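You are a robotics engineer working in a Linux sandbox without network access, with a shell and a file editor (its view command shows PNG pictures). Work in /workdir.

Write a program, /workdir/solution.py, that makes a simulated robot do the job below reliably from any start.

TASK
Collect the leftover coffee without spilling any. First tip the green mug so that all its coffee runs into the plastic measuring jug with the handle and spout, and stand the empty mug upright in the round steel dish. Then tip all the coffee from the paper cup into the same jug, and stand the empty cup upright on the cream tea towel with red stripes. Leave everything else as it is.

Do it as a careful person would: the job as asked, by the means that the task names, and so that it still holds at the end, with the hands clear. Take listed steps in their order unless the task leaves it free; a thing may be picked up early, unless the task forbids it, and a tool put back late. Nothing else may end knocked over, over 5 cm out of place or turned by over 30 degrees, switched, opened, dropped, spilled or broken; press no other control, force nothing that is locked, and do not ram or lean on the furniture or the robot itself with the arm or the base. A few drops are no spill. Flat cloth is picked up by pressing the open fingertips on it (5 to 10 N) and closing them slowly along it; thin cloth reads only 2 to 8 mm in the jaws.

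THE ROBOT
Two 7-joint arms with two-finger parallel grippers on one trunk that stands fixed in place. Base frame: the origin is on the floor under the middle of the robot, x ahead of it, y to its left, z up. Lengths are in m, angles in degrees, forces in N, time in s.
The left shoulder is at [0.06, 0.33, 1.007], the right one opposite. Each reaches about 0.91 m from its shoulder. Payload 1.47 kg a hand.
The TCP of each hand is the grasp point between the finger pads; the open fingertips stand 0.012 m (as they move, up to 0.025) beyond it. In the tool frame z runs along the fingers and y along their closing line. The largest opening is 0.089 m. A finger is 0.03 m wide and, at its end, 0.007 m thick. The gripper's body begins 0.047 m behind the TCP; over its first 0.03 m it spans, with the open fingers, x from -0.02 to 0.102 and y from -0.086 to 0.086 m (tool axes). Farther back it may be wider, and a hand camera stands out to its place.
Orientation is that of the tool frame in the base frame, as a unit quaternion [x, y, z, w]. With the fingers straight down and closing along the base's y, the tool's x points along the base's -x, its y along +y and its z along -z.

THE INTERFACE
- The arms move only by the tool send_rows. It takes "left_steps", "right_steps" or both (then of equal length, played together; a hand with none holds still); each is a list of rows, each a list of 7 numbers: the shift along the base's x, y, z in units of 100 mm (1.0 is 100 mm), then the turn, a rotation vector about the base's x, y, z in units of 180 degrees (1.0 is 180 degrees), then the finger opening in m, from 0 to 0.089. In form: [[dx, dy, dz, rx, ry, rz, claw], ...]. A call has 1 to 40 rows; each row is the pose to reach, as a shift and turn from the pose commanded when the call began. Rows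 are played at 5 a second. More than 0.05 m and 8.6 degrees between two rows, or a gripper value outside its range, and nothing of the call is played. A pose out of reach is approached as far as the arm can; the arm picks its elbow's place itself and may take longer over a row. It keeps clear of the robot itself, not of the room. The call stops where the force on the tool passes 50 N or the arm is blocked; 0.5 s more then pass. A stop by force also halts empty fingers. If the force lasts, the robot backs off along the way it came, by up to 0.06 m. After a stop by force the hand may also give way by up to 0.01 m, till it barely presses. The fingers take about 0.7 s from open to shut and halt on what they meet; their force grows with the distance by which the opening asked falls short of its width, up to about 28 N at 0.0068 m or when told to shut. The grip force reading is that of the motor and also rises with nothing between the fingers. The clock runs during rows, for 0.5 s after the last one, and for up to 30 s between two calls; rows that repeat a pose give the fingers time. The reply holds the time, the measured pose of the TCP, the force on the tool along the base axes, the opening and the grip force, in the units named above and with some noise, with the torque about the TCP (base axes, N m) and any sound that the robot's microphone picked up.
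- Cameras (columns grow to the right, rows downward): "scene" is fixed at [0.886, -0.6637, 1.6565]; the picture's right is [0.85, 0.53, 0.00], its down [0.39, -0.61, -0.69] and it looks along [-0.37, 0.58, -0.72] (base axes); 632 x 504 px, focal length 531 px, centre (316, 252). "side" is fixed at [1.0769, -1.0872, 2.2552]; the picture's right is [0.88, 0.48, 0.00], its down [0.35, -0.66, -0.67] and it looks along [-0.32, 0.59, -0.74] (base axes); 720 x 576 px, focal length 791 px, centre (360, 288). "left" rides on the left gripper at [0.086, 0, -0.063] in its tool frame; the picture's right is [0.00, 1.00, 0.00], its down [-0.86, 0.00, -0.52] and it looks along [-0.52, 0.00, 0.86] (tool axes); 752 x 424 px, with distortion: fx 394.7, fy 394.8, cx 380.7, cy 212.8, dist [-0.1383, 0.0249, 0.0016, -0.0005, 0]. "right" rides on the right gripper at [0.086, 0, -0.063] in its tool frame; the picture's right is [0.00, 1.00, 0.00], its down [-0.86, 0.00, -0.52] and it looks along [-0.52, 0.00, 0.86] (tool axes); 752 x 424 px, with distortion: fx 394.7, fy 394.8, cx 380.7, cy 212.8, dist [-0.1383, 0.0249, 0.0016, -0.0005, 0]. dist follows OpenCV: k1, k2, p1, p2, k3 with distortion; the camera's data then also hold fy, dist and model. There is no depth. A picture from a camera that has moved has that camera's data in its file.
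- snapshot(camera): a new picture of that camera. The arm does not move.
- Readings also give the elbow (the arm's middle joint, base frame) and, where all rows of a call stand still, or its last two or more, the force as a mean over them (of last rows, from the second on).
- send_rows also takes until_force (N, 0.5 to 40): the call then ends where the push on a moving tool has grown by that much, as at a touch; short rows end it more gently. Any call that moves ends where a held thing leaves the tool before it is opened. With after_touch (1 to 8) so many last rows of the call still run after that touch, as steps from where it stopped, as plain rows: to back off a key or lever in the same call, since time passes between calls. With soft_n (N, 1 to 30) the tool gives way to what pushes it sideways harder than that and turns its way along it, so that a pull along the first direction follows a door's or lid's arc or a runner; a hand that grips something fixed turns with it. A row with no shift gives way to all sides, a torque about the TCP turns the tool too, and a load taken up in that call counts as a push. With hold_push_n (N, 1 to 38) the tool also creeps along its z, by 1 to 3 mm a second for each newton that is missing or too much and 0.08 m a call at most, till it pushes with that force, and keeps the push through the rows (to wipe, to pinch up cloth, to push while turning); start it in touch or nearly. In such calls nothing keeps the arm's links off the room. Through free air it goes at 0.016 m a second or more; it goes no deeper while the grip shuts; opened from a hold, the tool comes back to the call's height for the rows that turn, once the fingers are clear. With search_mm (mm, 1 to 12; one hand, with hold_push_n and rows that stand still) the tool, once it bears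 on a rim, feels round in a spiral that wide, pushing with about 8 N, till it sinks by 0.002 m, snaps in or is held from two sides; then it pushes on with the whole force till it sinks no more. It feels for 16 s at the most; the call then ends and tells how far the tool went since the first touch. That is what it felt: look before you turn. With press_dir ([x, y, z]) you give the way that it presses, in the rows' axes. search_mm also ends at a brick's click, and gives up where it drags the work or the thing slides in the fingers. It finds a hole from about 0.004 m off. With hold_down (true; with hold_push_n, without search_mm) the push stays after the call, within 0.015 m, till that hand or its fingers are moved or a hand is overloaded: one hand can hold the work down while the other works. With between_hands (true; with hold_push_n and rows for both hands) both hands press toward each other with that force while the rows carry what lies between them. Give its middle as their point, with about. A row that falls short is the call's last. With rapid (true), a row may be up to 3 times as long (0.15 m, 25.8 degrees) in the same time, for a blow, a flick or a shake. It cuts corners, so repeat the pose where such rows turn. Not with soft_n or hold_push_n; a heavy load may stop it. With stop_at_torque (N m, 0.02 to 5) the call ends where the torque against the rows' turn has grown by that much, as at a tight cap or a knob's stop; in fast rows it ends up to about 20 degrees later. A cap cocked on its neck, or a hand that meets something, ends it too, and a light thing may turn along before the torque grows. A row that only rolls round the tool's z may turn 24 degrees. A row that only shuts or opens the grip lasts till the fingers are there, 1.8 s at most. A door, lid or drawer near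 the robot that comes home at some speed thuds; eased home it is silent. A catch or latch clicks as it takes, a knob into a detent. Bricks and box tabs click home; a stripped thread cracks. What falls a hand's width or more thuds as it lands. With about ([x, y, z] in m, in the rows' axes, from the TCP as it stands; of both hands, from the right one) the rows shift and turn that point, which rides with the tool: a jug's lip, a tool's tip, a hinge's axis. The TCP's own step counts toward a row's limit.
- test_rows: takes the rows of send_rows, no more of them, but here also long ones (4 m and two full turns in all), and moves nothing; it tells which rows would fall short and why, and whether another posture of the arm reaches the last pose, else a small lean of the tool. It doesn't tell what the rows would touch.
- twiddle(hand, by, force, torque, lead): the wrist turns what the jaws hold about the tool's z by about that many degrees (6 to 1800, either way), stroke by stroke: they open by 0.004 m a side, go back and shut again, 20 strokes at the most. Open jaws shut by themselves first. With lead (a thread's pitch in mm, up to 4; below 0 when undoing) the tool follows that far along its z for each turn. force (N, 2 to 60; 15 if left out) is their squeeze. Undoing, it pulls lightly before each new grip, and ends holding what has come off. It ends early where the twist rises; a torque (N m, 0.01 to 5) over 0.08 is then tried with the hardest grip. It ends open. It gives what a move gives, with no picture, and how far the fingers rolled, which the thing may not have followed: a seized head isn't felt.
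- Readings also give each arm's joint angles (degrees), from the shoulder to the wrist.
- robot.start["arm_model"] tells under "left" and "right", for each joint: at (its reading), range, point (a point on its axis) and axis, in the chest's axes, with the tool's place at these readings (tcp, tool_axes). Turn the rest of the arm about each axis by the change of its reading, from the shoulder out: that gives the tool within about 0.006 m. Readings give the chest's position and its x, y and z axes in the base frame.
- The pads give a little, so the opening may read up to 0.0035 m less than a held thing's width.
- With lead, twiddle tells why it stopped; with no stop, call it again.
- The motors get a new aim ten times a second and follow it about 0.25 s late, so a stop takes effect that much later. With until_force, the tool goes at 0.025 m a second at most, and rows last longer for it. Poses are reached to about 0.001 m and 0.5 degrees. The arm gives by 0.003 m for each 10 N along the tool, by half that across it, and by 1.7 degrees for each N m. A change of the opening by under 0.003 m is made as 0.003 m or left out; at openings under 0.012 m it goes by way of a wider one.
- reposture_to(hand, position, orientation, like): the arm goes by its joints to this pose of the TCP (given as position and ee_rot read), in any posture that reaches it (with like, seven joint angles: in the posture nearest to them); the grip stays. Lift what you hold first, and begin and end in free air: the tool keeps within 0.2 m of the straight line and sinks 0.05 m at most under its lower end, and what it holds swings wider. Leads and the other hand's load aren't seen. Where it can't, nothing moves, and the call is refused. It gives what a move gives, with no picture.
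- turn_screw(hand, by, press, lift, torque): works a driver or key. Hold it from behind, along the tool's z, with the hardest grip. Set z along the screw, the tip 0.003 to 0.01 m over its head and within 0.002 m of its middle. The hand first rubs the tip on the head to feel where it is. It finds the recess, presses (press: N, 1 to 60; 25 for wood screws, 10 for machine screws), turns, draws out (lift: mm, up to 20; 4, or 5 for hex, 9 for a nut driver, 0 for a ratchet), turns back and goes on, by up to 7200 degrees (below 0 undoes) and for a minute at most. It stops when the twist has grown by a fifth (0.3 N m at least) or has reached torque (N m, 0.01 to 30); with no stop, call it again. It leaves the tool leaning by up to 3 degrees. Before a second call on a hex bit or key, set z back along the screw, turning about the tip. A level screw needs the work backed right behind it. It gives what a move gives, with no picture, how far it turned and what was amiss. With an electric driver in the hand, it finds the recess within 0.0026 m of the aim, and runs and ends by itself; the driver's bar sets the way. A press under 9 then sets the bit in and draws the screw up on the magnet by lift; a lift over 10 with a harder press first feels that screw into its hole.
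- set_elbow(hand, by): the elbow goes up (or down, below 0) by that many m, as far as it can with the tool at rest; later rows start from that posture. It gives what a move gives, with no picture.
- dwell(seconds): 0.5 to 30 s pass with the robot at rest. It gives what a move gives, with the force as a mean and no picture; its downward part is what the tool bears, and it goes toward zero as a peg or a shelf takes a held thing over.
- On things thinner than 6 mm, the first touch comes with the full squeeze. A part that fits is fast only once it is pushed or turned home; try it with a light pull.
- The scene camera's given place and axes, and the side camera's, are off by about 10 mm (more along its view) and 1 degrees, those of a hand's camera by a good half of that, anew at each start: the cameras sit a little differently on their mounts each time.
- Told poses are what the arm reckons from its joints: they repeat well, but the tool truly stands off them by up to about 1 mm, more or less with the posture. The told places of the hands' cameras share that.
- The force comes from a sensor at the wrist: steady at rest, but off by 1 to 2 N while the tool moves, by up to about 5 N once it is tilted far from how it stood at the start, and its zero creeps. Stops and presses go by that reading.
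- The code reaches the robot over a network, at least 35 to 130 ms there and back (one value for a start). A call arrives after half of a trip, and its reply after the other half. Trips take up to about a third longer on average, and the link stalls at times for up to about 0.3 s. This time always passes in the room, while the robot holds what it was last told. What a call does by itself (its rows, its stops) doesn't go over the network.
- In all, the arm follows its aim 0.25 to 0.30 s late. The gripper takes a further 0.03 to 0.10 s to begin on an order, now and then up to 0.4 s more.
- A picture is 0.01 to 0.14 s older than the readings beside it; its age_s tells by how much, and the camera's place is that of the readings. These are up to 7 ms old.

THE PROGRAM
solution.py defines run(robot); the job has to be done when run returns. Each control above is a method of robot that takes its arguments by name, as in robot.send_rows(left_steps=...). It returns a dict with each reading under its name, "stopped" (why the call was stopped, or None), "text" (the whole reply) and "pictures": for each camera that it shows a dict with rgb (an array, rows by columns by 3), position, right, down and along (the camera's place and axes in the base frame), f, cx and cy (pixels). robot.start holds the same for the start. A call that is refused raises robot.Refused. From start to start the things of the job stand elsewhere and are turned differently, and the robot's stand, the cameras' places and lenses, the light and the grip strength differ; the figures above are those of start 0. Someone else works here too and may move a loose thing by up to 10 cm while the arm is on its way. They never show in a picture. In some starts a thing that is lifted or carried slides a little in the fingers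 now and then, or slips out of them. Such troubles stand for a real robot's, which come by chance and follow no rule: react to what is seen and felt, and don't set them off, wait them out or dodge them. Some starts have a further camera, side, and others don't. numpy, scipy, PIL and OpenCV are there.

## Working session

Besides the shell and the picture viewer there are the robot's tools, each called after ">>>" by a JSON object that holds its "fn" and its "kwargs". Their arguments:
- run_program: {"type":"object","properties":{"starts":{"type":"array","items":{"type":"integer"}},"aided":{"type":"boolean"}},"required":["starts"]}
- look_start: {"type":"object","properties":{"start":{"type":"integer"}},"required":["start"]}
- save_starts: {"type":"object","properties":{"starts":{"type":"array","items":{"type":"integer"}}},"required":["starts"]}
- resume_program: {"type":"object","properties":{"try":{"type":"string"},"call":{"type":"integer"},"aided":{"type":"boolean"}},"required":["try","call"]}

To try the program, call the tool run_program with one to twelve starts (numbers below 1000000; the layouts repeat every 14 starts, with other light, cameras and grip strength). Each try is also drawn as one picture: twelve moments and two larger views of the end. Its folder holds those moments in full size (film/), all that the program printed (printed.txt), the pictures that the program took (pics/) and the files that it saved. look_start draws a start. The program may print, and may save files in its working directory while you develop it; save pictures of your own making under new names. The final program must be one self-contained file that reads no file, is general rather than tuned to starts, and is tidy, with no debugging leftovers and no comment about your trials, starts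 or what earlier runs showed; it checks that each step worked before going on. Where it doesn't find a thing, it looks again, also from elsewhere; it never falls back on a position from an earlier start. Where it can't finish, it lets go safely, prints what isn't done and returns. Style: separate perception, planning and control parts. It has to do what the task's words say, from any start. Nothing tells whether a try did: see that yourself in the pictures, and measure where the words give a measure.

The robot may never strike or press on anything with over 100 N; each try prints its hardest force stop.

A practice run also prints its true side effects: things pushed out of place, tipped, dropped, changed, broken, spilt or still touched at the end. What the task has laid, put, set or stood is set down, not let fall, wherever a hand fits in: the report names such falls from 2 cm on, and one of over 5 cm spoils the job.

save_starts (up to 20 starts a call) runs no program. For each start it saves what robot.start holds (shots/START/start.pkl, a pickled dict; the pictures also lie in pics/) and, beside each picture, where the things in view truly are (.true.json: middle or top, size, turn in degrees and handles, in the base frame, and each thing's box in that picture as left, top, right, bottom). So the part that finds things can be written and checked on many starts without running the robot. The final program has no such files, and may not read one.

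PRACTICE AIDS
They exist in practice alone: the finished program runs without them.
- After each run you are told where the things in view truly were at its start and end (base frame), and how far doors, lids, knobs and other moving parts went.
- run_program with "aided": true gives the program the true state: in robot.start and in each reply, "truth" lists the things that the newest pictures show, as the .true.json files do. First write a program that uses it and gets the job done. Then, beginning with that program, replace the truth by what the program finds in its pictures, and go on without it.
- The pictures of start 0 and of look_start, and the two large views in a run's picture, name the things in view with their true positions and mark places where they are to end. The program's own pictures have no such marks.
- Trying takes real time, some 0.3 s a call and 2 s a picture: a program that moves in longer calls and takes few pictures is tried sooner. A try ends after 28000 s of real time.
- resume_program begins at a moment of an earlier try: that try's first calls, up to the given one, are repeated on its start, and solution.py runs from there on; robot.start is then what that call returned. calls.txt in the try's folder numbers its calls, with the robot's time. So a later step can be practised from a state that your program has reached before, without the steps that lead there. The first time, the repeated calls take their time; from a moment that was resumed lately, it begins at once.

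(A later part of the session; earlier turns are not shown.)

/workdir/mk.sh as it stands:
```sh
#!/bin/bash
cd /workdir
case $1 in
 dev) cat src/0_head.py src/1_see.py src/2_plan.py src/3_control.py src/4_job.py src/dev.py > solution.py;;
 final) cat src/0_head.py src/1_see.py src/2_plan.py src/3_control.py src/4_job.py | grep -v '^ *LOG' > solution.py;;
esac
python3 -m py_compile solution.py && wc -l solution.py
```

```bash
cd /workdir; cat src/2_plan.py
```

```text
# ======================================================================================
# Planning
# ======================================================================================

@dataclass(frozen=True)
class Grip:
    """How a vessel is taken from the side, with the hand's camera on top."""
    pitch: float            # of the fingers, under the level
    depth: float            # of the TCP under the rim
    short: float            # of the TCP before the axis
    standoff: float         # the last, straight part of the approach
    slant: float            # between approach and pouring direction; keeps the lower finger high
    squeeze: float          # by how much the fingers are asked to close past its wall
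    soft: bool              # it gives way before a touch can be felt

    def hold(self):
        return frame([-self.short, 0, -self.depth], pitched(self.pitch))


GRIPS = {MUG: Grip(45 * DEG, 0.022, 0.003, 0.07, 50 * DEG, 0.017, False),
         CUP: Grip(15 * DEG, 0.050, 0.007, 0.08, 70 * DEG, 0.009, True)}

FREE_HEIGHT = 0.26          # of the TCP over the table, where a hand may change its posture
CARRY_GAP = 0.03            # between a carried vessel and the jug's rim
POUR_GAP = 0.015            # between the jug's rim and whatever is lowest while pouring
LIP_BEFORE = 0.010          # the lip stays this far before the jug's axis, as the stream runs forward
FULL_TILT = 110 * DEG
TOWEL_MARGIN = 0.09         # between the cup's axis and the towel's edges and stripes
IMPOSSIBLE = 1000.0

CAMERA_IN_TOOL = frame([0.086, 0, -0.063], np.array([[0, -0.856, -0.517], [1, 0, 0], [0, -0.517, 0.856]]))

# The hand as spheres: x, y, z in the tool frame, and radius.
HAND = np.array(
    [(0, 0, -0.066, 0.020), (0, 0, -0.105, 0.034), (0, 0, -0.135, 0.040), (0, 0, -0.162, 0.052),
     (0, 0, -0.205, 0.044), (0, 0, -0.250, 0.046), (0.092, 0, -0.074, 0.022), (0.062, 0, -0.105, 0.012),
     (-0.042, 0, -0.092, 0.022), (-0.042, 0, -0.112, 0.022)]
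    + [(x, sign * y, z, r) for sign in (1, -1) for x, y, z, r in
       [(0, 0.032, -0.066, 0.020), (0, 0.025, -0.100, 0.030), (0, 0.072, -0.070, 0.016),
        (0, 0.056, -0.042, 0.017), (0.008, 0.049, -0.018, 0.009), (-0.008, 0.049, -0.018, 0.009),
        (0.008, 0.047, 0.005, 0.008), (-0.008, 0.047, 0.005, 0.008)]])

# The arm as spheres: from joint, to joint, share of the way, joint whose axis gives a sideways
# offset, that offset, and radius. The first UPPER_ARM of them lie before the forearm.
LINKS = ((1, 3, 0.0, 1, 0.0, 0.065), (1, 3, 0.0, 1, 0.06, 0.06), (1, 3, 0.35, 1, 0.02, 0.06),
         (1, 3, 0.65, 1, 0.0, 0.055), (1, 3, 1.0, 3, 0.05, 0.06), (1, 3, 1.0, 3, -0.05, 0.06),
         (3, 5, 0.3, 3, 0.0, 0.07), (3, 5, 0.55, 5, -0.01, 0.055), (3, 5, 0.78, 5, -0.06, 0.04),
         (3, 5, 1.0, 5, -0.075, 0.042), (3, 5, 1.0, 5, -0.01, 0.05))
UPPER_ARM = 4

# The robot's stand as spheres in the chest's axes: the two columns and the mast.
STAND = np.array([(0.06, y, z, 0.06) for y in (0.33, -0.33) for z in (-0.22, -0.14, -0.07)]
                 + [(-0.107, 0, z, 0.045) for z in np.arange(-0.22, 0.7, 0.07)])


def pitched(pitch):
    """Tool axes for fingers that point along x and down by the pitch, with the camera on top."""
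    sin, cos = np.sin(pitch), np.cos(pitch)
    return np.array([[sin, 0, cos], [0, -1, 0], [cos, 0, -sin]])


def backed_off(tool, distance):
    return tool @ frame([0, 0, -distance])


def raised_to(tool, z):
    return frame(at_height(place_of(tool), z), tool[..., :3, :3])


def opening_for(load):
    return 2 * load.shape.radius(-load.hold[2, 3]) - GRIPS[load.shape].squeeze


def hand_bottom(tool):
    return (apply(tool, HAND[:, :3])[..., 2] - HAND[:, 3]).min(-1)


def standing(load, spot, yaw):
    """Pose of the vessel with its foot on the spot, leaving room for its handle and for the hand under it."""
    aside = 0.005 * bool(load.shape.handle) * heading(yaw + load.handle)
    return upright(spot - aside + max(load.shape.height, 0.008 - hand_bottom(load.hold)) * UP, yaw)


def carry_path(start, end, shoulder, shares):
    """Poses of an upright vessel between two poses; it turns the way that does not wind up the wrist."""
    yaws = [bearing(pose[..., :3, 0]) for pose in (start, end)]
    out = [bearing(place_of(pose) - shoulder) for pose in (start, end)]
    spin = wrap(out[1] - out[0]) + wrap(yaws[1] - out[1]) - wrap(yaws[0] - out[0])
    shift = place_of(end) - place_of(start)
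    return upright(place_of(start)[..., None, :] + shares[:, None] * shift[..., None, :],
                   yaws[0][..., None] + shares * spin[..., None])


def pour_path(load, jug, direction, slant, tilts):
    """Poses of a vessel that tips toward the direction, with its lip over the jug's middle.

    At each tilt it is as low as it can be with the vessel and the hand above the jug's rim.
    """
    lip = load.shape.rim * heading(slant)
    tipped = frame(np.zeros(3), turn(np.outer(tilts, heading(slant + np.pi / 2)))) @ frame(-lip)
    lowest = np.minimum(apply(tipped, load.points())[..., 2].min(-1), hand_bottom(tipped @ load.hold))
    gap = np.interp(tilts, [0, 30 * DEG], [CARRY_GAP, POUR_GAP])
    aim = upright(jug.rim - LIP_BEFORE * heading(direction), direction - slant)
    return aim @ frame(np.outer(gap - lowest, UP)) @ tipped


def distance_to(thing, points):
    """Distance of points from a standing vessel, taken as solid."""
    shape, offset = thing.shape, points - thing.rim
    over = offset[..., 2]
    aside = length(offset[..., :2]) - shape.radius(-over)
    if shape.handle:
        way, reach = heading(thing.yaw)[:2], max(out for out, _ in shape.handle)
        along = np.clip(offset[..., :2] @ way, 0.01 - shape.rim - shape.spout, reach)
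        aside = np.minimum(aside, length(offset[..., :2] - along[..., None] * way) - 0.01)
    return np.hypot(np.maximum(aside, 0), np.maximum(over, 0)) + np.minimum(np.maximum(aside, over), 0)


def crowding(margin, least, wanted):
    """Cost of a margin: nothing above the wanted one, prohibitive under the least."""
    return 4 * (np.maximum(wanted - margin, 0) / (wanted - least)) ** 2 + IMPOSSIBLE * (margin < least)


class Kinematics:
    """One arm's model. Every method works on a batch of postures."""

    def __init__(self, start, side):
        model = start["arm_model"][side]
        chest = frame(start["chest position"], np.array(start["chest axes"]).T)
        self.reference = np.radians(model["at"])
        self.low, self.high = np.radians(model["range"]).T
        self.points = apply(chest, np.array(model["point"]))
        axes = np.array(model["axis"]) @ chest[:3, :3].T
        self.axes = axes / length(axes)[:, None]
        self.tool = chest @ frame(model["tcp"], Rotation.from_matrix(np.array(model["tool_axes"]).T).as_matrix())
        self.shoulder = self.points[0]
        self.stand = np.c_[apply(chest, STAND[:, :3]), STAND[:, 3]]

    def forward(self, joints):
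        """The tool's pose, and a point on and the direction of each joint's axis."""
        turns = turn((joints - self.reference)[..., None] * self.axes)
        rotation, shift = np.eye(3), np.zeros((len(joints), 3))
        points, axes = np.zeros((2, len(joints), 7, 3))
        for k in range(7):
            points[:, k], axes[:, k] = rotation @ self.points[k] + shift, rotation @ self.axes[k]
            rotation = rotation @ turns[:, k]
            shift = points[:, k] - rotation @ self.points[k]
        return frame(shift, rotation) @ self.tool, points, axes

    def approach(self, joints, goal, rounds, relax=False):
        """Reach the goal with the least joint motion, as the arm itself does; relax also lifts the elbow.

        Returns the joints, the remaining error and the distance from a singular posture.
        """
        for k in range(rounds):
            tool, points, axes = self.forward(joints)
            error = np.c_[place_of(goal) - place_of(tool), 0.3 * turn_between(tool, goal)]
            effect = np.concatenate([np.cross(axes, place_of(tool)[:, None] - points), 0.3 * axes], 2)
            square = effect.swapaxes(1, 2) @ effect
            wish = -joints * [0, 0, 0.3, 0, 0.03, 0, 0.03] * (relax and k < rounds - 8)
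            rest = error[..., None] - effect.swapaxes(1, 2) @ wish[..., None]
            step = wish + (effect @ np.linalg.solve(square + 1e-5 * np.eye(6), rest))[..., 0]
            step /= np.maximum(1, np.abs(step).max(1, keepdims=True) / 0.35)
            joints = np.clip(joints + step, self.low, self.high)
        return joints, length(error), np.sqrt(np.abs(np.linalg.eigvalsh(square)[:, 0]))

    def postures(self, goals):
        """Elbow-up postures for the goals, with the wrist bent either way: goal numbers and joints."""
        wrists = [(j5, j6, j7) for j5 in (-1.3, 0, 1.3) for j6 in (-0.7, 1.2) for j7 in (-1.8, 0, 1.8)]
        which = np.repeat(np.arange(len(goals)), len(wrists))
        seeds = np.tile([(0, 0.1, 0, 2.0, *wrist) for wrist in wrists], (len(goals), 1))
        seeds[:, 0] = bearing(place_of(backed_off(goals, 0.25)) - self.shoulder)[which] * self.axes[0, 2]
        joints, error, _ = self.approach(seeds, goals[which], 45, relax=True)
        good = np.flatnonzero((error < 1e-3) & (np.abs(joints[:, 2]) < 1.2))
        good = good[np.unique(np.c_[which[good], np.round(joints[good, 4:] / 0.5)], axis=0, return_index=True)[1]]
        return which[good], joints[good]

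    def spheres(self, joints):
        """The arm and the hand as spheres (x, y, z, radius)."""
        tool, points, axes = self.forward(joints)
        links = [points[:, a] + share * (points[:, b] - points[:, a]) + offset * axes[:, axis]
                 for a, b, share, axis, offset, _ in LINKS]
        centres = np.concatenate([np.stack(links, 1), apply(tool, HAND[:, :3])], 1)
        radii = np.r_[[link[-1] for link in LINKS], HAND[:, 3]]
        return np.dstack([centres, np.broadcast_to(radii, centres.shape[:2])])


@dataclass
class Options:
    """Candidate plans: where each leaves the arm and the vessel, its cost, and its first decision."""
    joints: np.ndarray
    vessel: np.ndarray
    handle: np.ndarray
    cost: np.ndarray
    choice: list

    def take(self, index):
        return Options(self.joints[index], self.vessel[index], self.handle[index], self.cost[index],
                       [self.choice[k] for k in index])

    def best(self, count, step):
        order = np.argsort(self.cost)[:count]
        order = order[self.cost[order] < IMPOSSIBLE]
        if not len(order):
            raise Trouble(f"no clear way to {step}")
        return self.take(order)

    def branch(self, choices):
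        """Every plan combined with every choice; also returns the number of the choice in each."""
        parent, which = np.divmod(np.arange(len(self.cost) * len(choices)), len(choices))
        options = self.take(parent)
        options.choice = [choices[k] if made is None else made for made, k in zip(options.choice, which)]
        return options, which


class Planner:
    """Chooses one arm's next move by simulating many ways of doing it and the steps that follow."""

    def __init__(self, kinematics, joints, world, other_arm):
        self.kinematics, self.joints, self.world = kinematics, joints, world
        self.fixed = np.vstack([kinematics.stand, other_arm[other_arm[:, 3] > 0.015]])

    # ---- costs

    def clearance_cost(self, joints, touched=(), carried=None):
        """Cost of coming near anything but the touched shapes, for postures (plans, steps, 7)."""
        spheres = self.kinematics.spheres(joints.reshape(-1, 7)).reshape(*joints.shape[:2], -1, 4)
        upper, moving = spheres[:, :, :UPPER_ARM], spheres[:, :, UPPER_ARM:]
        over_table = moving[..., 2] - moving[..., 3] - self.world.table
        cost = crowding(over_table.min((1, 2)), 0.003, 0.03)
        cost += 200 * np.clip((self.world.clutter_at(moving[..., :3]) - over_table).max((1, 2)), 0, 0.06)
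        big = moving[:, :, moving[0, 0, :, 3] > 0.015]
        gaps = [length(big[..., :3] - ball[:3]) - big[..., 3] - ball[3] for ball in self.fixed]
        cost += crowding(np.min(gaps, (0, 2, 3)), 0.015, 0.06)
        hand = big[:, :, len(LINKS) - UPPER_ARM:, None]
        own = length(hand[..., :3] - upper[:, :, None, :, :3]) - hand[..., 3] - upper[:, :, None, :, 3]
        cost += crowding(own.min((1, 2, 3)), 0.01, 0.04)
        if carried is not None:
            moving = np.concatenate([moving, np.pad(carried, [(0, 0)] * 3 + [(0, 1)])], 2)
        for shape, thing in self.world.things.items():
            if shape not in touched:
                cost += crowding((distance_to(thing, moving[..., :3]) - moving[..., 3]).min((1, 2)), 0.005, 0.03)
        return cost

    def follow(self, joints, tools, touched=(), carried=None):
        """Let the arm follow tool paths (plans, steps, 4, 4): its last posture and the cost."""
        track, errors, freedom = [joints], [], []
        for step in range(tools.shape[1]):
            joints, error, free = self.kinematics.approach(joints, tools[:, step], 4)
            track.append(joints), errors.append(error), freedom.append(free)
        track = np.stack(track, 1)
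        to_stop = np.minimum(track - self.kinematics.low, self.kinematics.high - track)[:, 1:].min((1, 2))
        cost = (IMPOSSIBLE * (np.max(errors, 0) > 0.002) + crowding(to_stop, 3 * DEG, 20 * DEG)
                + crowding(np.min(freedom, 0), 0.012, 0.06) + 0.1 * length(np.diff(track, axis=1)).sum(1)
                + (np.maximum(np.abs(track[:, 1:, 2]).max(1) - 30 * DEG, 0) / (40 * DEG)) ** 2
                + (np.maximum(-track[:, 1:, 1].min(1) - 45 * DEG, 0) / (20 * DEG)) ** 2)
        return joints, cost + self.clearance_cost(track[:, 1:], touched, carried)

    def follow_loaded(self, options, load, vessels, touched=()):
        """The same for paths of a held vessel."""
        turned = vessels @ upright(np.zeros(3), options.handle - load.handle)[:, None]
        return self.follow(options.joints, vessels @ load.hold, (load.shape, *touched), apply(turned, load.points()))

    def swing_cost(self, joints):
        """Cost of going straight by the joints from the present posture to the given ones."""
        track = self.joints + even(10)[:, None] * (joints - self.joints)[:, None]
        return self.clearance_cost(track) + 0.03 * length(joints - self.joints)

    # ---- stages; each adds one step of the job to the candidate plans

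    def grasps(self, thing):
        grip, shape = GRIPS[thing.shape], thing.shape
        # The handle has to point toward the hand or away from it, clear of the fingers.
        aside = np.array([*range(-48, 49, 12), *range(156, 205, 12)] if shape.handle else range(0, 360, 10)) * DEG
        vessels = upright(thing.rim, thing.yaw - aside)
        ready = backed_off(vessels @ grip.hold(), grip.standoff)
        hover = raised_to(ready, self.world.table + FREE_HEIGHT)
        which, joints = self.kinematics.postures(hover)
        if not len(which):
            raise Trouble(f"the {shape.name} is out of reach")
        vessels, ready, hover, aside = vessels[which], ready[which], hover[which], aside[which]
        options = Options(joints, raised_to(vessels, self.carry_height(shape)), aside, self.swing_cost(joints),
                          [(bearing(vessel[:3, 0]), posture) for vessel, posture in zip(vessels, joints)])
        down = np.concatenate([glide(hover, ready, even(4)), glide(ready, vessels @ grip.hold(), even(3))], 1)
        options.joints, cost = self.follow(joints, down, (shape,))
        options.cost += cost + bool(shape.handle) * np.sin(aside) ** 4
        options.joints, cost = self.follow(options.joints, glide(vessels, options.vessel, even(4)) @ grip.hold(),
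                                           (shape,))
        options.cost += cost
        return options.best(12, f"take the {shape.name}")

    def pours(self, options, load):
        slant = GRIPS[load.shape].slant
        choices = [(direction, side * slant) for direction in np.arange(0, 360, 15) * DEG for side in (1, -1)]
        tilts = np.linspace(0, FULL_TILT, 12)
        paths = np.array([pour_path(load, self.world.things[JUG], *choice, tilts) for choice in choices])
        options, which = options.branch(choices)
        paths, slants = paths[which], np.array(choices)[which, 1]
        carry = carry_path(options.vessel, paths[:, 0], self.kinematics.shoulder, even(12))
        options.joints, cost = self.follow_loaded(options, load, carry)
        options.cost += cost + self.follow_loaded(options, load, paths, (JUG,))[1]
        if load.shape.handle:       # a handle near the lip would catch drips
            options.cost += 6 * np.maximum(np.cos(options.handle - slants), 0) ** 2
        options.vessel = paths[:, 0]
        return options.best(10, f"pour from the {load.shape.name}")

    def set_downs(self, options, load, spots, support):
        choices = [(yaw, spot) for yaw in np.arange(0, 360, 15) * DEG for spot, _ in spots]
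        options, which = options.branch(choices)
        down = np.array([standing(load, spot, yaw) for yaw, spot in choices])[which]
        over = raised_to(down, self.carry_height(load.shape))
        carry = carry_path(options.vessel, over, self.kinematics.shoulder, even(12))
        options.joints, cost = self.follow_loaded(options, load, np.concatenate([carry, glide(over, down, even(4))], 1),
                                                  support)
        away = backed_off(down @ load.hold, GRIPS[load.shape].standoff)
        leave = np.concatenate([glide(down @ load.hold, away, even(2)),
                                glide(away, raised_to(away, self.world.table + FREE_HEIGHT), even(3))], 1)
        options.cost += cost + self.follow(options.joints, leave, (load.shape,))[1]
        options.cost += np.array([cost for _, cost in spots])[which % len(spots)]
        return options.best(1, f"set the {load.shape.name} down")

    def carry_height(self, shape):
        return self.world.table + JUG.height + CARRY_GAP + shape.height

    def destination(self, shape):
        """Spots where the vessel's foot is to stand, each with a cost, and the shapes it may touch there."""
        if shape is MUG:
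            return [(at_height(self.world.things[DISH].rim, self.world.table + DISH.floor), 0.0)], (DISH,)
        towel = self.world.towel.pose
        spots = apply(towel, lattice(2, 2, 0) / 2 * (TOWEL_HALF - TOWEL_MARGIN))
        spots = spots[np.argsort(length(spots - self.kinematics.shoulder))[:15]]
        return [(spot, 8 * length(spot - place_of(towel))) for spot in spots], ()

    def spare_spots(self, origin):
        """The same for putting a vessel back on the bare bench, where it came from or next to it."""
        spots = origin + 0.03 * lattice(1, 3, 0)
        return [(spot, 50 * length(spot - origin)) for spot in spots if not self.world.clutter_at(spot)], ()

    def raised(self, load, tool):
        """The pose of the held vessel once it is upright at the height at which it is carried."""
        pose = load.pose(tool)
        return upright(at_height(place_of(pose), self.carry_height(load.shape)), bearing(pose[:3, 0]))

    def holding(self, load, tool):
        """The present state as the only candidate, with the vessel raised to be carried."""
        vessel = self.raised(load, tool)
        joints = self.follow(self.joints[None], glide(tool, vessel @ load.hold, even(4))[None])[0]
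        return Options(joints, vessel[None], np.array([load.handle]), np.zeros(1), [None])

    # ---- decisions

    def choose_grasp(self, thing, full):
        """The direction to approach from, and the posture to begin in."""
        load = Load(thing.shape, GRIPS[thing.shape].hold(), 0.0)
        options = self.grasps(thing)
        if full:
            options = self.pours(options, load)
        return self.set_downs(options.best(4, "go on"), load, *self.destination(thing.shape)).choice[0]

    def choose_pour(self, load, tool):
        """The direction to pour in, and where the lip lies on the vessel."""
        options = self.pours(self.holding(load, tool), load)
        return self.set_downs(options.best(3, "go on"), load, *self.destination(load.shape)).choice[0]

    def choose_set_down(self, load, tool, spots, support):
        """The direction in which the hand points, and the spot."""
        return self.set_downs(self.holding(load, tool), load, spots, support).choice[0]

    def choose_views(self, target, yaw, pitch, distance):
        """Tool poses and postures, best first, that show the target from about the given direction."""
        wishes = np.array([(a * DEG, b * DEG, c) for a in (-40, -20, 0, 20, 40) for b in (0, 15) for c in (0, 0.07)])
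        cameras = np.array([upright(target, yaw + a) @ frame(np.zeros(3), pitched(pitch + b) @ turn(UP * np.pi / 2))
                            @ frame([0, 0, -distance - c]) for a, b, c in wishes])
        tools = cameras @ np.linalg.inv(CAMERA_IN_TOOL)
        which, joints = self.kinematics.postures(tools)
        if not len(which):
            return []
        tools = tools[which]
        cost = (self.swing_cost(joints) + self.follow(joints, tools[:, None])[1] + np.abs(wishes[which]) @ [3, 3, 8]
                + IMPOSSIBLE * (tools[:, 2, 3] < self.world.table + FREE_HEIGHT + 0.01))
        return [(tools[k], joints[k]) for k in np.argsort(cost) if cost[k] < IMPOSSIBLE]
```

```bash
cd /workdir; cat src/3_control.py src/4_job.py; cat src/dev.py
```

```text
# ======================================================================================
# Control
# ======================================================================================

OPEN = 0.089
ROW_TIME = 0.2
ROWS_PER_CALL = 40


class Slipped(Trouble):
    """The fingers seem to have lost their vessel."""


class Arm:
    """Moves one arm and keeps its latest readings."""

    def __init__(self, robot, side):
        self.robot, self.side = robot, side
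        self.kinematics = Kinematics(robot.start, side)
        self.opening, self.load = OPEN, None
        self.read(robot.start)

    def read(self, reply):
        """Take the readings from a reply; returns why the call was stopped, if it was."""
        def reading(name):
            return np.asarray(reply[f"{self.side}_{name}"], float)
        self.tool = frame(reading("position"), Rotation.from_quat(reading("ee_rot")).as_matrix())
        self.joints, self.width = np.radians(reading("joint angles")), reading("width")
        return reply.get("stopped")

    def spheres(self):
        return self.kinematics.spheres(self.joints[None])[0]

    def play(self, tools, **options):
        """Go through tool poses, one a row; returns whether the arm was stopped on the way."""
        for first in range(0, len(tools), ROWS_PER_CALL):
            part = tools[first:first + ROWS_PER_CALL]
            rows = np.c_[(place_of(part) - place_of(self.tool)) / 0.1, turn_between(self.tool, part) / np.pi,
                         np.full(len(part), self.opening)]
            stopped = self.read(self.robot.send_rows(**{f"{self.side}_steps": rows.tolist()}, **options))
            if self.load and "left the tool" in (stopped or ""):
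                raise Slipped(f"the {self.load.shape.name} slipped in the fingers")
            if stopped:
                return True
        return False

    def follow(self, tools):
        """Go through tool poses in free air."""
        self.play(tools)
        self.check_arrival(tools[-1])

    def is_at(self, goal, distance, angle):
        return length(place_of(goal) - place_of(self.tool)) < distance and length(turn_between(self.tool, goal)) < angle

    def check_arrival(self, goal):
        if not self.is_at(goal, 0.008, 4 * DEG):
            raise Trouble(f"the {self.side} arm did not get where it was sent")

    def rows_to(self, goal, speed, spin=25 * DEG):
        """How many rows it takes to the goal at these mean speeds."""
        seconds = max(length(place_of(goal) - place_of(self.tool)) / speed, length(turn_between(self.tool, goal)) / spin)
        return int(seconds / ROW_TIME) + 2

    def move(self, goal, speed=0.08):
        if not self.is_at(goal, 0.002, 1.5 * DEG):
            self.follow(glide(self.tool, goal, eased(self.rows_to(goal, speed))))

    def feel(self, goal, speed, force):
        """Go straight toward the goal till something pushes back; returns whether something did."""
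        return self.play(glide(self.tool, goal, even(self.rows_to(goal, speed))), until_force=force)

    def swing(self, goal, joints):
        """Go to the goal by the joints, ending in about the given posture."""
        self.read(self.robot.reposture_to(
            hand=self.side, position=place_of(goal).tolist(),
            orientation=Rotation.from_matrix(goal[:3, :3]).as_quat().tolist(), like=np.degrees(joints).tolist()))
        self.check_arrival(goal)

    def set_fingers(self, opening):
        self.opening = float(opening)
        self.play(np.repeat(self.tool[None], 5, 0))

    def release(self):
        self.load = None
        self.set_fingers(OPEN)

    def rest(self, seconds):
        self.read(self.robot.dwell(seconds=seconds))


# ======================================================================================
# The job
# ======================================================================================

ATTEMPTS = 5
VESSELS = (MUG, JUG, CUP, DISH)
LOOK_TILTS = (30 * DEG, 55 * DEG)       # at these the jug and the hold are checked again
EMPTY_TILT = 100 * DEG                  # beyond this a vessel's wall slopes down to its lip
POUR_SPEED = 10 * DEG
RETURN_SPEED = 18 * DEG


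def has_moved(before, after):
    return length(after.rim - before.rim) > SAME_PLACE or abs(wrap(after.yaw - before.yaw)) > 25 * DEG


class Job:
    """The steps of the task. Each looks before it acts, and plans anew when things have been moved."""

    def __init__(self, robot):
        self.robot = robot
        self.arms = [Arm(robot, side) for side in SIDES]
        self.eyes = Eyes(robot)
        self.world, self.views = None, []
        self.origins = {}
        self.emptied, self.placed = set(), set()

    def other(self, arm):
        return self.arms[arm is self.arms[0]]

    def planner(self, arm):
        return Planner(arm.kinematics, arm.joints, self.world, self.other(arm).spheres())

    def free_height(self):
        return self.world.table + FREE_HEIGHT

    # ---- looking

    def aim_camera(self, arm, target, yaw, pitch, distance):
        """Point a free hand's camera at the target; returns whether that was possible.

        The yaw counts toward the bench's middle, from that hand's side.
        """
        yaw *= -np.sign(arm.kinematics.shoulder[1])
        for tool, joints in self.planner(arm).choose_views(target, yaw, pitch, distance)[:3]:
            try:
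                arm.swing(tool, joints)
                return True
            except self.robot.Refused:
                continue
        return False

    def other_views(self, targets):
        """Take pictures of the targets from ever new places, with the hands that are empty."""
        for yaw, pitch in ((70, 45), (20, 65), (110, 60), (45, 30)):
            for target in targets:
                for arm in sorted(self.arms, key=lambda arm: length(arm.kinematics.shoulder - target)):
                    if not arm.load and self.aim_camera(arm, target, yaw * DEG, pitch * DEG, 0.5):
                        self.views = self.eyes.look(self.arms)
                        yield self.views
                        break

    def across_bench(self):
        return [at_height([0.55, y, 0], self.world.table) for y in (0.0, 0.35, -0.35)]

    def survey(self):
        """Look at the bench from several sides, correct the cameras' poses and find everything."""
        first = self.eyes.first_look(self.arms)
        self.world = World(calibrate(first, min(arm.tool[2, 3] for arm in self.arms) - 0.4, 0.25))
        learn_wood(first, self.world.table)
        views = self.eyes.first_look(self.arms)
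        for yaw, pitch, outward in ((50 * DEG, 65 * DEG, 1.0), (90 * DEG, 40 * DEG, 0.0)):
            for arm in self.arms:
                ahead = at_height(arm.kinematics.shoulder * [1, outward, 1] + [0.42, 0, 0], self.world.table)
                self.aim_camera(arm, ahead, yaw, pitch, 0.55)
            views += self.eyes.look(self.arms)
        self.world.table = calibrate(views, self.world.table, 0.06)
        self.update(views, VESSELS)
        self.find(*(shape for shape in VESSELS if shape not in self.world.things))
        self.find_towel(views)
        self.world.clutter = map_clutter(views, self.world)

    def update(self, views, shapes, anywhere=False):
        """Bring the standing vessels up to date with the pictures; returns the shapes that they show."""
        seen = set()
        for shape in shapes:
            thing = locate(shape, views, self.world, anywhere)
            if thing:
                self.world.things[shape] = thing
                seen.add(shape)
        return seen

    def look(self):
        """Take pictures, and note how the load lies and where things stand; returns the shapes seen standing."""
        self.views = self.eyes.look(self.arms)
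        for arm in self.arms:
            if arm.load:
                self.check_hold(arm)
        return self.update(self.views, list(self.world.things))

    def check_hold(self, arm):
        load = locate_in_hand(arm.load, arm.tool, arm.width, self.views, self.world)
        if not load and arm.width < arm.opening + 0.004:
            raise Slipped(f"the {arm.load.shape.name} is not seen in the fingers")
        arm.load = load or arm.load
        if opening_for(arm.load) < arm.opening - 0.003:     # a tapered vessel has slid to where it is slimmer
            arm.set_fingers(opening_for(arm.load))

    def confirm(self, *needed):
        """Look without moving; returns whether the needed vessels are seen and nothing has been moved."""
        before = dict(self.world.things)
        seen = self.look()
        return seen >= set(needed) and not any(has_moved(before[shape], self.world.things[shape]) for shape in seen)

    def find(self, *needed):
        """Look till the needed vessels are seen, from elsewhere if need be. Empty hands must be in free air."""
        seen = self.look()
        missing = [shape for shape in needed if shape not in seen]
        if not missing:
            return
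        known = [self.world.things[shape].rim for shape in missing if shape in self.world.things]
        for views in self.other_views(known or self.across_bench()):
            missing = [shape for shape in missing
                       if not self.update(views, [shape]) and not self.update(views, [shape], anywhere=True)]
            if not missing:
                return
        raise Trouble(f"cannot see the {' and the '.join(shape.name for shape in missing)} standing")

    def find_towel(self, views):
        more_views = self.other_views([target + [0.2, 0, 0] for target in self.across_bench()])
        while not (towel := locate_towel(views, self.world)):
            more = next(more_views, None)
            if not more:
                raise Trouble("cannot see the tea towel")
            views = views + more
        self.world.towel = towel

    # ---- picking up

    def withdraw(self, arm, distance):
        """Take the open hand back from a vessel and up into free air."""
        arm.move(backed_off(arm.tool, distance), 0.04)
        arm.move(raised_to(arm.tool, max(self.free_height(), arm.tool[2, 3])))

    def pick_up(self, arm, shape):
        grip = GRIPS[shape]
        for _ in range(ATTEMPTS):
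            yaw, posture = self.planner(arm).choose_grasp(self.world.things[shape], shape not in self.emptied)

            def grasp(distance):
                return backed_off(upright(self.world.things[shape].rim, yaw) @ grip.hold(), distance)

            arm.swing(raised_to(grasp(grip.standoff), self.free_height()), posture)
            if self.confirm(shape) and not arm.feel(grasp(grip.standoff), 0.025, 5) and self.confirm(shape):
                if not arm.feel(grasp(0), 0.025, 4) and self.confirm(shape) and self.close_on(arm, shape, yaw):
                    return
                self.withdraw(arm, grip.standoff)
            self.withdraw(arm, 0)
            self.find(shape)
        raise Trouble(f"could not get hold of the {shape.name}")

    def close_on(self, arm, shape, yaw):
        """Close the fingers on the vessel, if it stands between them, and raise it."""
        thing = self.world.things[shape]
        hold = np.linalg.inv(upright(thing.rim, yaw)) @ arm.tool
        if length(place_of(hold) - place_of(GRIPS[shape].hold())) > 0.008:
            return False
        hold[1, 3] = 0          # the fingers centre it
        load = Load(shape, hold, thing.yaw - yaw)
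        arm.set_fingers(opening_for(load))
        arm.load = load
        self.origins.setdefault(shape, at_height(thing.rim, self.world.table))
        del self.world.things[shape]
        arm.move(frame(0.012 * UP) @ arm.tool, 0.015)
        self.look()
        self.raise_load(arm)
        return True

    def raise_load(self, arm):
        """Bring the vessel upright to the height at which it is carried."""
        arm.move(self.planner(arm).raised(arm.load, arm.tool) @ arm.load.hold, 0.06)

    def carry(self, arm, goal):
        """Carry the upright vessel to a pose at that height."""
        self.raise_load(arm)
        rows = min(arm.rows_to(goal @ arm.load.hold, 0.07, 15 * DEG), ROWS_PER_CALL)
        path = carry_path(arm.load.pose(arm.tool), goal, arm.kinematics.shoulder, eased(rows))
        arm.follow(path @ arm.load.hold)

    # ---- pouring

    def pour(self, arm):
        shape = arm.load.shape
        for _ in range(ATTEMPTS):
            self.find(JUG)
            direction, slant = self.planner(arm).choose_pour(arm.load, arm.tool)
            self.carry(arm, pour_path(arm.load, self.world.things[JUG], direction, slant, np.zeros(1))[0])
            if self.tip_out(arm, direction, slant):
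                self.emptied.add(shape)
                return
        raise Trouble(f"could not empty the {shape.name}")

    def tip_out(self, arm, direction, slant):
        """Tip the vessel while the jug is seen under its lip, and right it again; returns whether it ran dry."""
        def tip(start, end, speed):
            tilts = np.linspace(start, end, int(abs(end - start) / speed / ROW_TIME) + 2)
            path = pour_path(arm.load, jug, direction, slant, tilts) @ arm.load.hold
            arm.move(path[0], 0.04)
            arm.follow(path[1:])

        def has_run_dry():
            arm.rest(2.5)
            self.look()
            own_view = next(view for view in self.views if view.camera.name == arm.side)
            return (arm.load.pose(arm.tool)[2, 2] < np.cos(EMPTY_TILT)
                    and not is_running(arm.load, arm.tool, slant, own_view))

        jug, tilt, dry = self.world.things[JUG], 0.0, False
        for next_tilt in (*LOOK_TILTS, FULL_TILT, FULL_TILT, FULL_TILT):
            if tilt < FULL_TILT and JUG not in self.look() or length(self.world.things[JUG].rim - jug.rim) > SAME_PLACE:
                break
            jug = self.world.things[JUG]
            tip(tilt, next_tilt, POUR_SPEED)
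            tilt = next_tilt
            if dry := tilt == FULL_TILT and has_run_dry():
                break
        tip(tilt, 0.0, RETURN_SPEED)
        return dry

    # ---- putting down

    def put_down(self, arm, destination):
        """Stand the vessel on one of the spots that destination() names, and let go of it."""
        shape, support = arm.load.shape, destination()[1]
        for _ in range(ATTEMPTS):
            self.find(*support)
            yaw, chosen = self.planner(arm).choose_set_down(arm.load, arm.tool, *destination())

            def goal(height=0.0):
                spot = min((spot for spot, _ in destination()[0]), key=lambda spot: length(spot - chosen))
                return standing(arm.load, spot + height * UP, yaw)

            self.carry(arm, raised_to(goal(), self.planner(arm).carry_height(shape)))
            if not self.confirm(*support):
                continue
            arm.move(goal(0.045) @ arm.load.hold, 0.06)
            if self.confirm(*support) and self.touch_down(arm, goal):
                self.stand_clear(arm)
                return
            self.raise_load(arm)
        raise Trouble(f"could not stand the {shape.name} down")

    def touch_down(self, arm, goal):
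        """Lower the vessel till it stands; returns whether it does so at the expected height."""
        soft = GRIPS[arm.load.shape].soft
        arm.move(goal(0.03) @ arm.load.hold, 0.04)
        for _ in range(3):
            touched = arm.feel(goal(-0.003 if soft else -0.008) @ arm.load.hold, 0.01, 2.5)
            self.look()
            if (soft or touched) and arm.load.pose(arm.tool)[2, 3] < goal(0.006)[2, 3]:
                return True
        return False

    def stand_clear(self, arm):
        """Open the hand and take it away; the vessel is expected to stand below where it was held."""
        load, pose = arm.load, arm.load.pose(arm.tool)
        foot = pose[:3, 3] - load.shape.height * pose[:3, 2]
        self.world.things[load.shape] = Thing(load.shape, self.world.stand(load.shape, foot[None, :2])[0],
                                              bearing(pose[:3, 0]) + load.handle, LEAST_FIT)
        arm.release()
        self.withdraw(arm, GRIPS[load.shape].standoff)

    def recover(self, arm):
        """After a slip: go on with the vessel if it is still seen in the fingers, else let it stand."""
        arm.rest(1.0)
        self.views = self.eyes.look(self.arms)
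        try:
            self.check_hold(arm)
            self.raise_load(arm)
        except Slipped:
            self.stand_clear(arm)

    # ---- the whole

    def choose_arm(self, shape):
        """The nearest arm that can deal with the vessel; the other one is set to watch the jug."""
        thing, goal = self.world.things[shape], self.planner(self.arms[0]).destination(shape)[0][0][0]
        for arm in sorted(self.arms, key=lambda arm: length(arm.kinematics.shoulder - [thing.rim, goal]).sum()):
            self.aim_camera(self.other(arm), self.world.things[JUG].rim, 90 * DEG, 35 * DEG, 0.45)
            try:
                self.planner(arm).choose_grasp(thing, shape not in self.emptied)
                return arm
            except Trouble as trouble:
                print(f"With the {arm.side} arm: {trouble}.")
        raise Trouble(f"neither arm can deal with the {shape.name}")

    def is_placed(self, shape):
        """Look whether the vessel stands upright where it belongs."""
        if shape is MUG:
            self.find(MUG, DISH)
            return length((self.world.things[MUG].rim - self.world.things[DISH].rim)[:2]) < DISH.rim - MUG.foot
        self.find(CUP)
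        self.find_towel(self.views)
        return self.world.towel.inset(self.world.things[CUP].rim) > CUP.foot

    def clear_away(self, shape):
        """Empty the vessel into the jug and stand it where it belongs."""
        arm = self.choose_arm(shape)
        for _ in range(ATTEMPTS):
            try:
                if not arm.load:
                    self.pick_up(arm, shape)
                if shape not in self.emptied:
                    self.pour(arm)
                if shape is CUP:
                    self.find_towel(self.views)
                self.put_down(arm, lambda: self.planner(arm).destination(shape))
            except Slipped as trouble:
                print(f"Trying again: {trouble}.")
                self.recover(arm)
            if not arm.load and self.is_placed(shape) and shape in self.emptied:
                self.placed.add(shape)
                return
        raise Trouble(f"the {shape.name} does not stay where it belongs")

    def carry_out(self):
        self.survey()
        self.clear_away(MUG)
        self.clear_away(CUP)
        self.placed.remove(MUG)
        if self.is_placed(MUG):
            self.placed.add(MUG)
        else:
            self.clear_away(MUG)

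    def let_go(self):
        """Stand a vessel that is still held back on the bench, and take the hands up."""
        for arm in self.arms:
            try:
                if arm.load:
                    origin = self.origins[arm.load.shape]
                    self.put_down(arm, lambda: self.planner(arm).spare_spots(origin))
                elif self.world:
                    self.withdraw(arm, 0)
            except (Trouble, self.robot.Refused) as trouble:
                print(f"The {arm.side} hand stays where it is: {trouble}.")

    def left_undone(self):
        return ([f"empty the {shape.name} into the jug" for shape in (MUG, CUP) if shape not in self.emptied]
                + [f"stand the {shape.name} {place}" for shape, place in ((MUG, "in the dish"), (CUP, "on the towel"))
                   if shape not in self.placed])


def run(robot):
    job = Job(robot)
    try:
        job.carry_out()
    except (Trouble, robot.Refused) as trouble:
        print(f"Stopped: {trouble}.")
        job.let_go()
    undone = job.left_undone()
    print(f"Not done: {'; '.join(undone)}." if undone else "Done.")


# ---------------------------------------------------------------- practice logging
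import pickle as _pk, sys as _sys, time as _time, traceback as _tb
_KEEP=('mug','measuring jug','paper cup','parts dish','striped linen tea towel')
_NAMES={MUG:('mug',0.019),JUG:('measuring jug',0.015),CUP:('paper cup',0),DISH:('parts dish',0)}
_F=[None]
def _w(*a): print(*a,file=_F[0])
class _Proxy:
    def __init__(s,r): s.r=r; s.start=r.start; s.Refused=r.Refused; s.n=0; s.log=[]; s.last={}; s.truth={}; s.job=None; s.note(r.start,'start',{})
    def report(s):
        j=s.job
        if not LOG or not j.world: return
        out=[]
        for sh,t in j.world.things.items():
            n,off=_NAMES[sh]; g=s.truth.get(n)
            if g is None: out.append('%s %s y%d f%d'%(sh.name[-3:],t.rim[:2],t.yaw/DEG,t.fit*100)); continue
            y=g['yaw']*DEG if off else 0.; c=np.array(g.get('centre',g.get('top')))-off*heading(y)
            out.append('%s e%.0f%s f%d'%(sh.name[-3:],length((t.rim-c)[:2])*1000,' y%d'%(wrap(t.yaw-y)/DEG) if off else '',t.fit*100))
        for a in j.arms:
            if a.load:
                sh=a.load.shape; n,off=_NAMES[sh]; g=s.truth.get(n); P=a.load.pose(a.tool); h=a.load.hold; g0=GRIPS[sh].hold()
                out.append('HELD slip(%.0f,%.0f,%.0f|%.0f)'%(*(place_of(g0)-place_of(h))*1000,turn_between(g0,h)[1]/DEG))
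                if g:
                    e=(apply(P,(off*heading(a.load.handle)-sh.height/2*UP)[None])[0]-g['centre'])@P[:3,:3]*1000
                    out.append('err(%.0f,%.0f,%.0f|%.0f)'%(*e,np.degrees(np.arccos(min(1,P[2,2])))-g['tilt']))
        _w('      fits',' '.join('%d'%(f*100) for f in LOG),'|',' | '.join(out)); LOG.clear()
    def note(s,rep,name,kw):
        e={k:v for k,v in rep.items() if k not in('pictures','truth','text')}
        e['pictures']={c:{k:v for k,v in p.items() if k!='rgb'} for c,p in rep.get('pictures',{}).items()}
        e['truth']={t['name']:t for t in rep.get('truth',[]) if t['name'] in _KEEP}; s.truth.update(e['truth'])
        f=_sys._getframe(2); st=[]
        while f:
            if f.f_code.co_name not in('call','play','follow','_run','run','carry_out','<listcomp>') and isinstance(f.f_locals.get('self'),(Job,Arm)): st.append(f.f_code.co_name)
            f=f.f_back
        e.update(n=s.n,call=name,stack=st[::-1],kw=kw)
        if s.job and name=='snapshot':
            e['arms']=[dict(side=a.side,tool=a.tool,joints=a.joints,width=float(a.width),load=a.load and (a.load.shape.name,a.load.hold,a.load.handle)) for a in s.job.arms]
            w=s.job.world; e['world']=w and dict(table=w.table,things={k.name:(t.rim,t.yaw) for k,t in w.things.items()})
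        s.log.append(e)
        held=[a.load.shape.name for a in s.job.arms if a.load] if s.job else []
        for k,t in e['truth'].items():
            c=np.array(t.get('centre',t.get('top'))); o=s.last.get(k); s.last[k]=c
            if o is not None and length(c-o)>0.0025 and not any(k in h for h in held):
                for p in (_w,print): p('   TRUTH',k,o,'->',c,'yaw',t.get('yaw'),'tilt',t.get('tilt'),'call',s.n,e['stack'][1:])
        if name not in('snapshot','start'):
            sd=kw.get('hand') or ('left' if 'left_steps' in kw else 'right' if 'right_steps' in kw else None) or next((a.side for a in s.job.arms if a.load),'left')
            _w(s.n,'t',rep['clock'],'/'.join(e['stack'][1:]),sd,rep[sd+'_position'],np.round(rep[sd+'_joint angles']).astype(int).tolist(),'F',rep[sd+'_force'],'w',rep[sd+'_width'],rep[sd+'_gripper_force'],(rep['stopped'] or '')[:70],rep.get('sound') or '')
    def __getattr__(s,name):
        def call(**kw):
            s.report()
            try: rep=getattr(s.r,name)(**kw)
            except s.Refused as x: print('REFUSED',name,x); _w('REFUSED',name,x); raise
            s.n+=1; s.note(rep,name,kw); return rep
        return call
_run=run
def run(robot):
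    np.set_printoptions(precision=4,suppress=True,linewidth=170); _F[0]=open('trace.txt','w')
    p=_Proxy(robot); init=Job.__init__
    def hook(self,r): init(self,r); p.job=self
    Job.__init__=hook; t=_time.process_time()
    try: _run(p)
    except Exception: print('CRASH',_tb.format_exc())
    finally:
        p.report(); Job.__init__=init; print('cpu %.0f s, calls %d, clock %.0f'%(_time.process_time()-t,p.n,max(e.get('clock',0) for e in p.log))); _pk.dump(p.log,open('log.pkl','wb')); _F[0].close()
```

```bash
cd /workdir; ./mk.sh dev
```

```text
1519 solution.py
```

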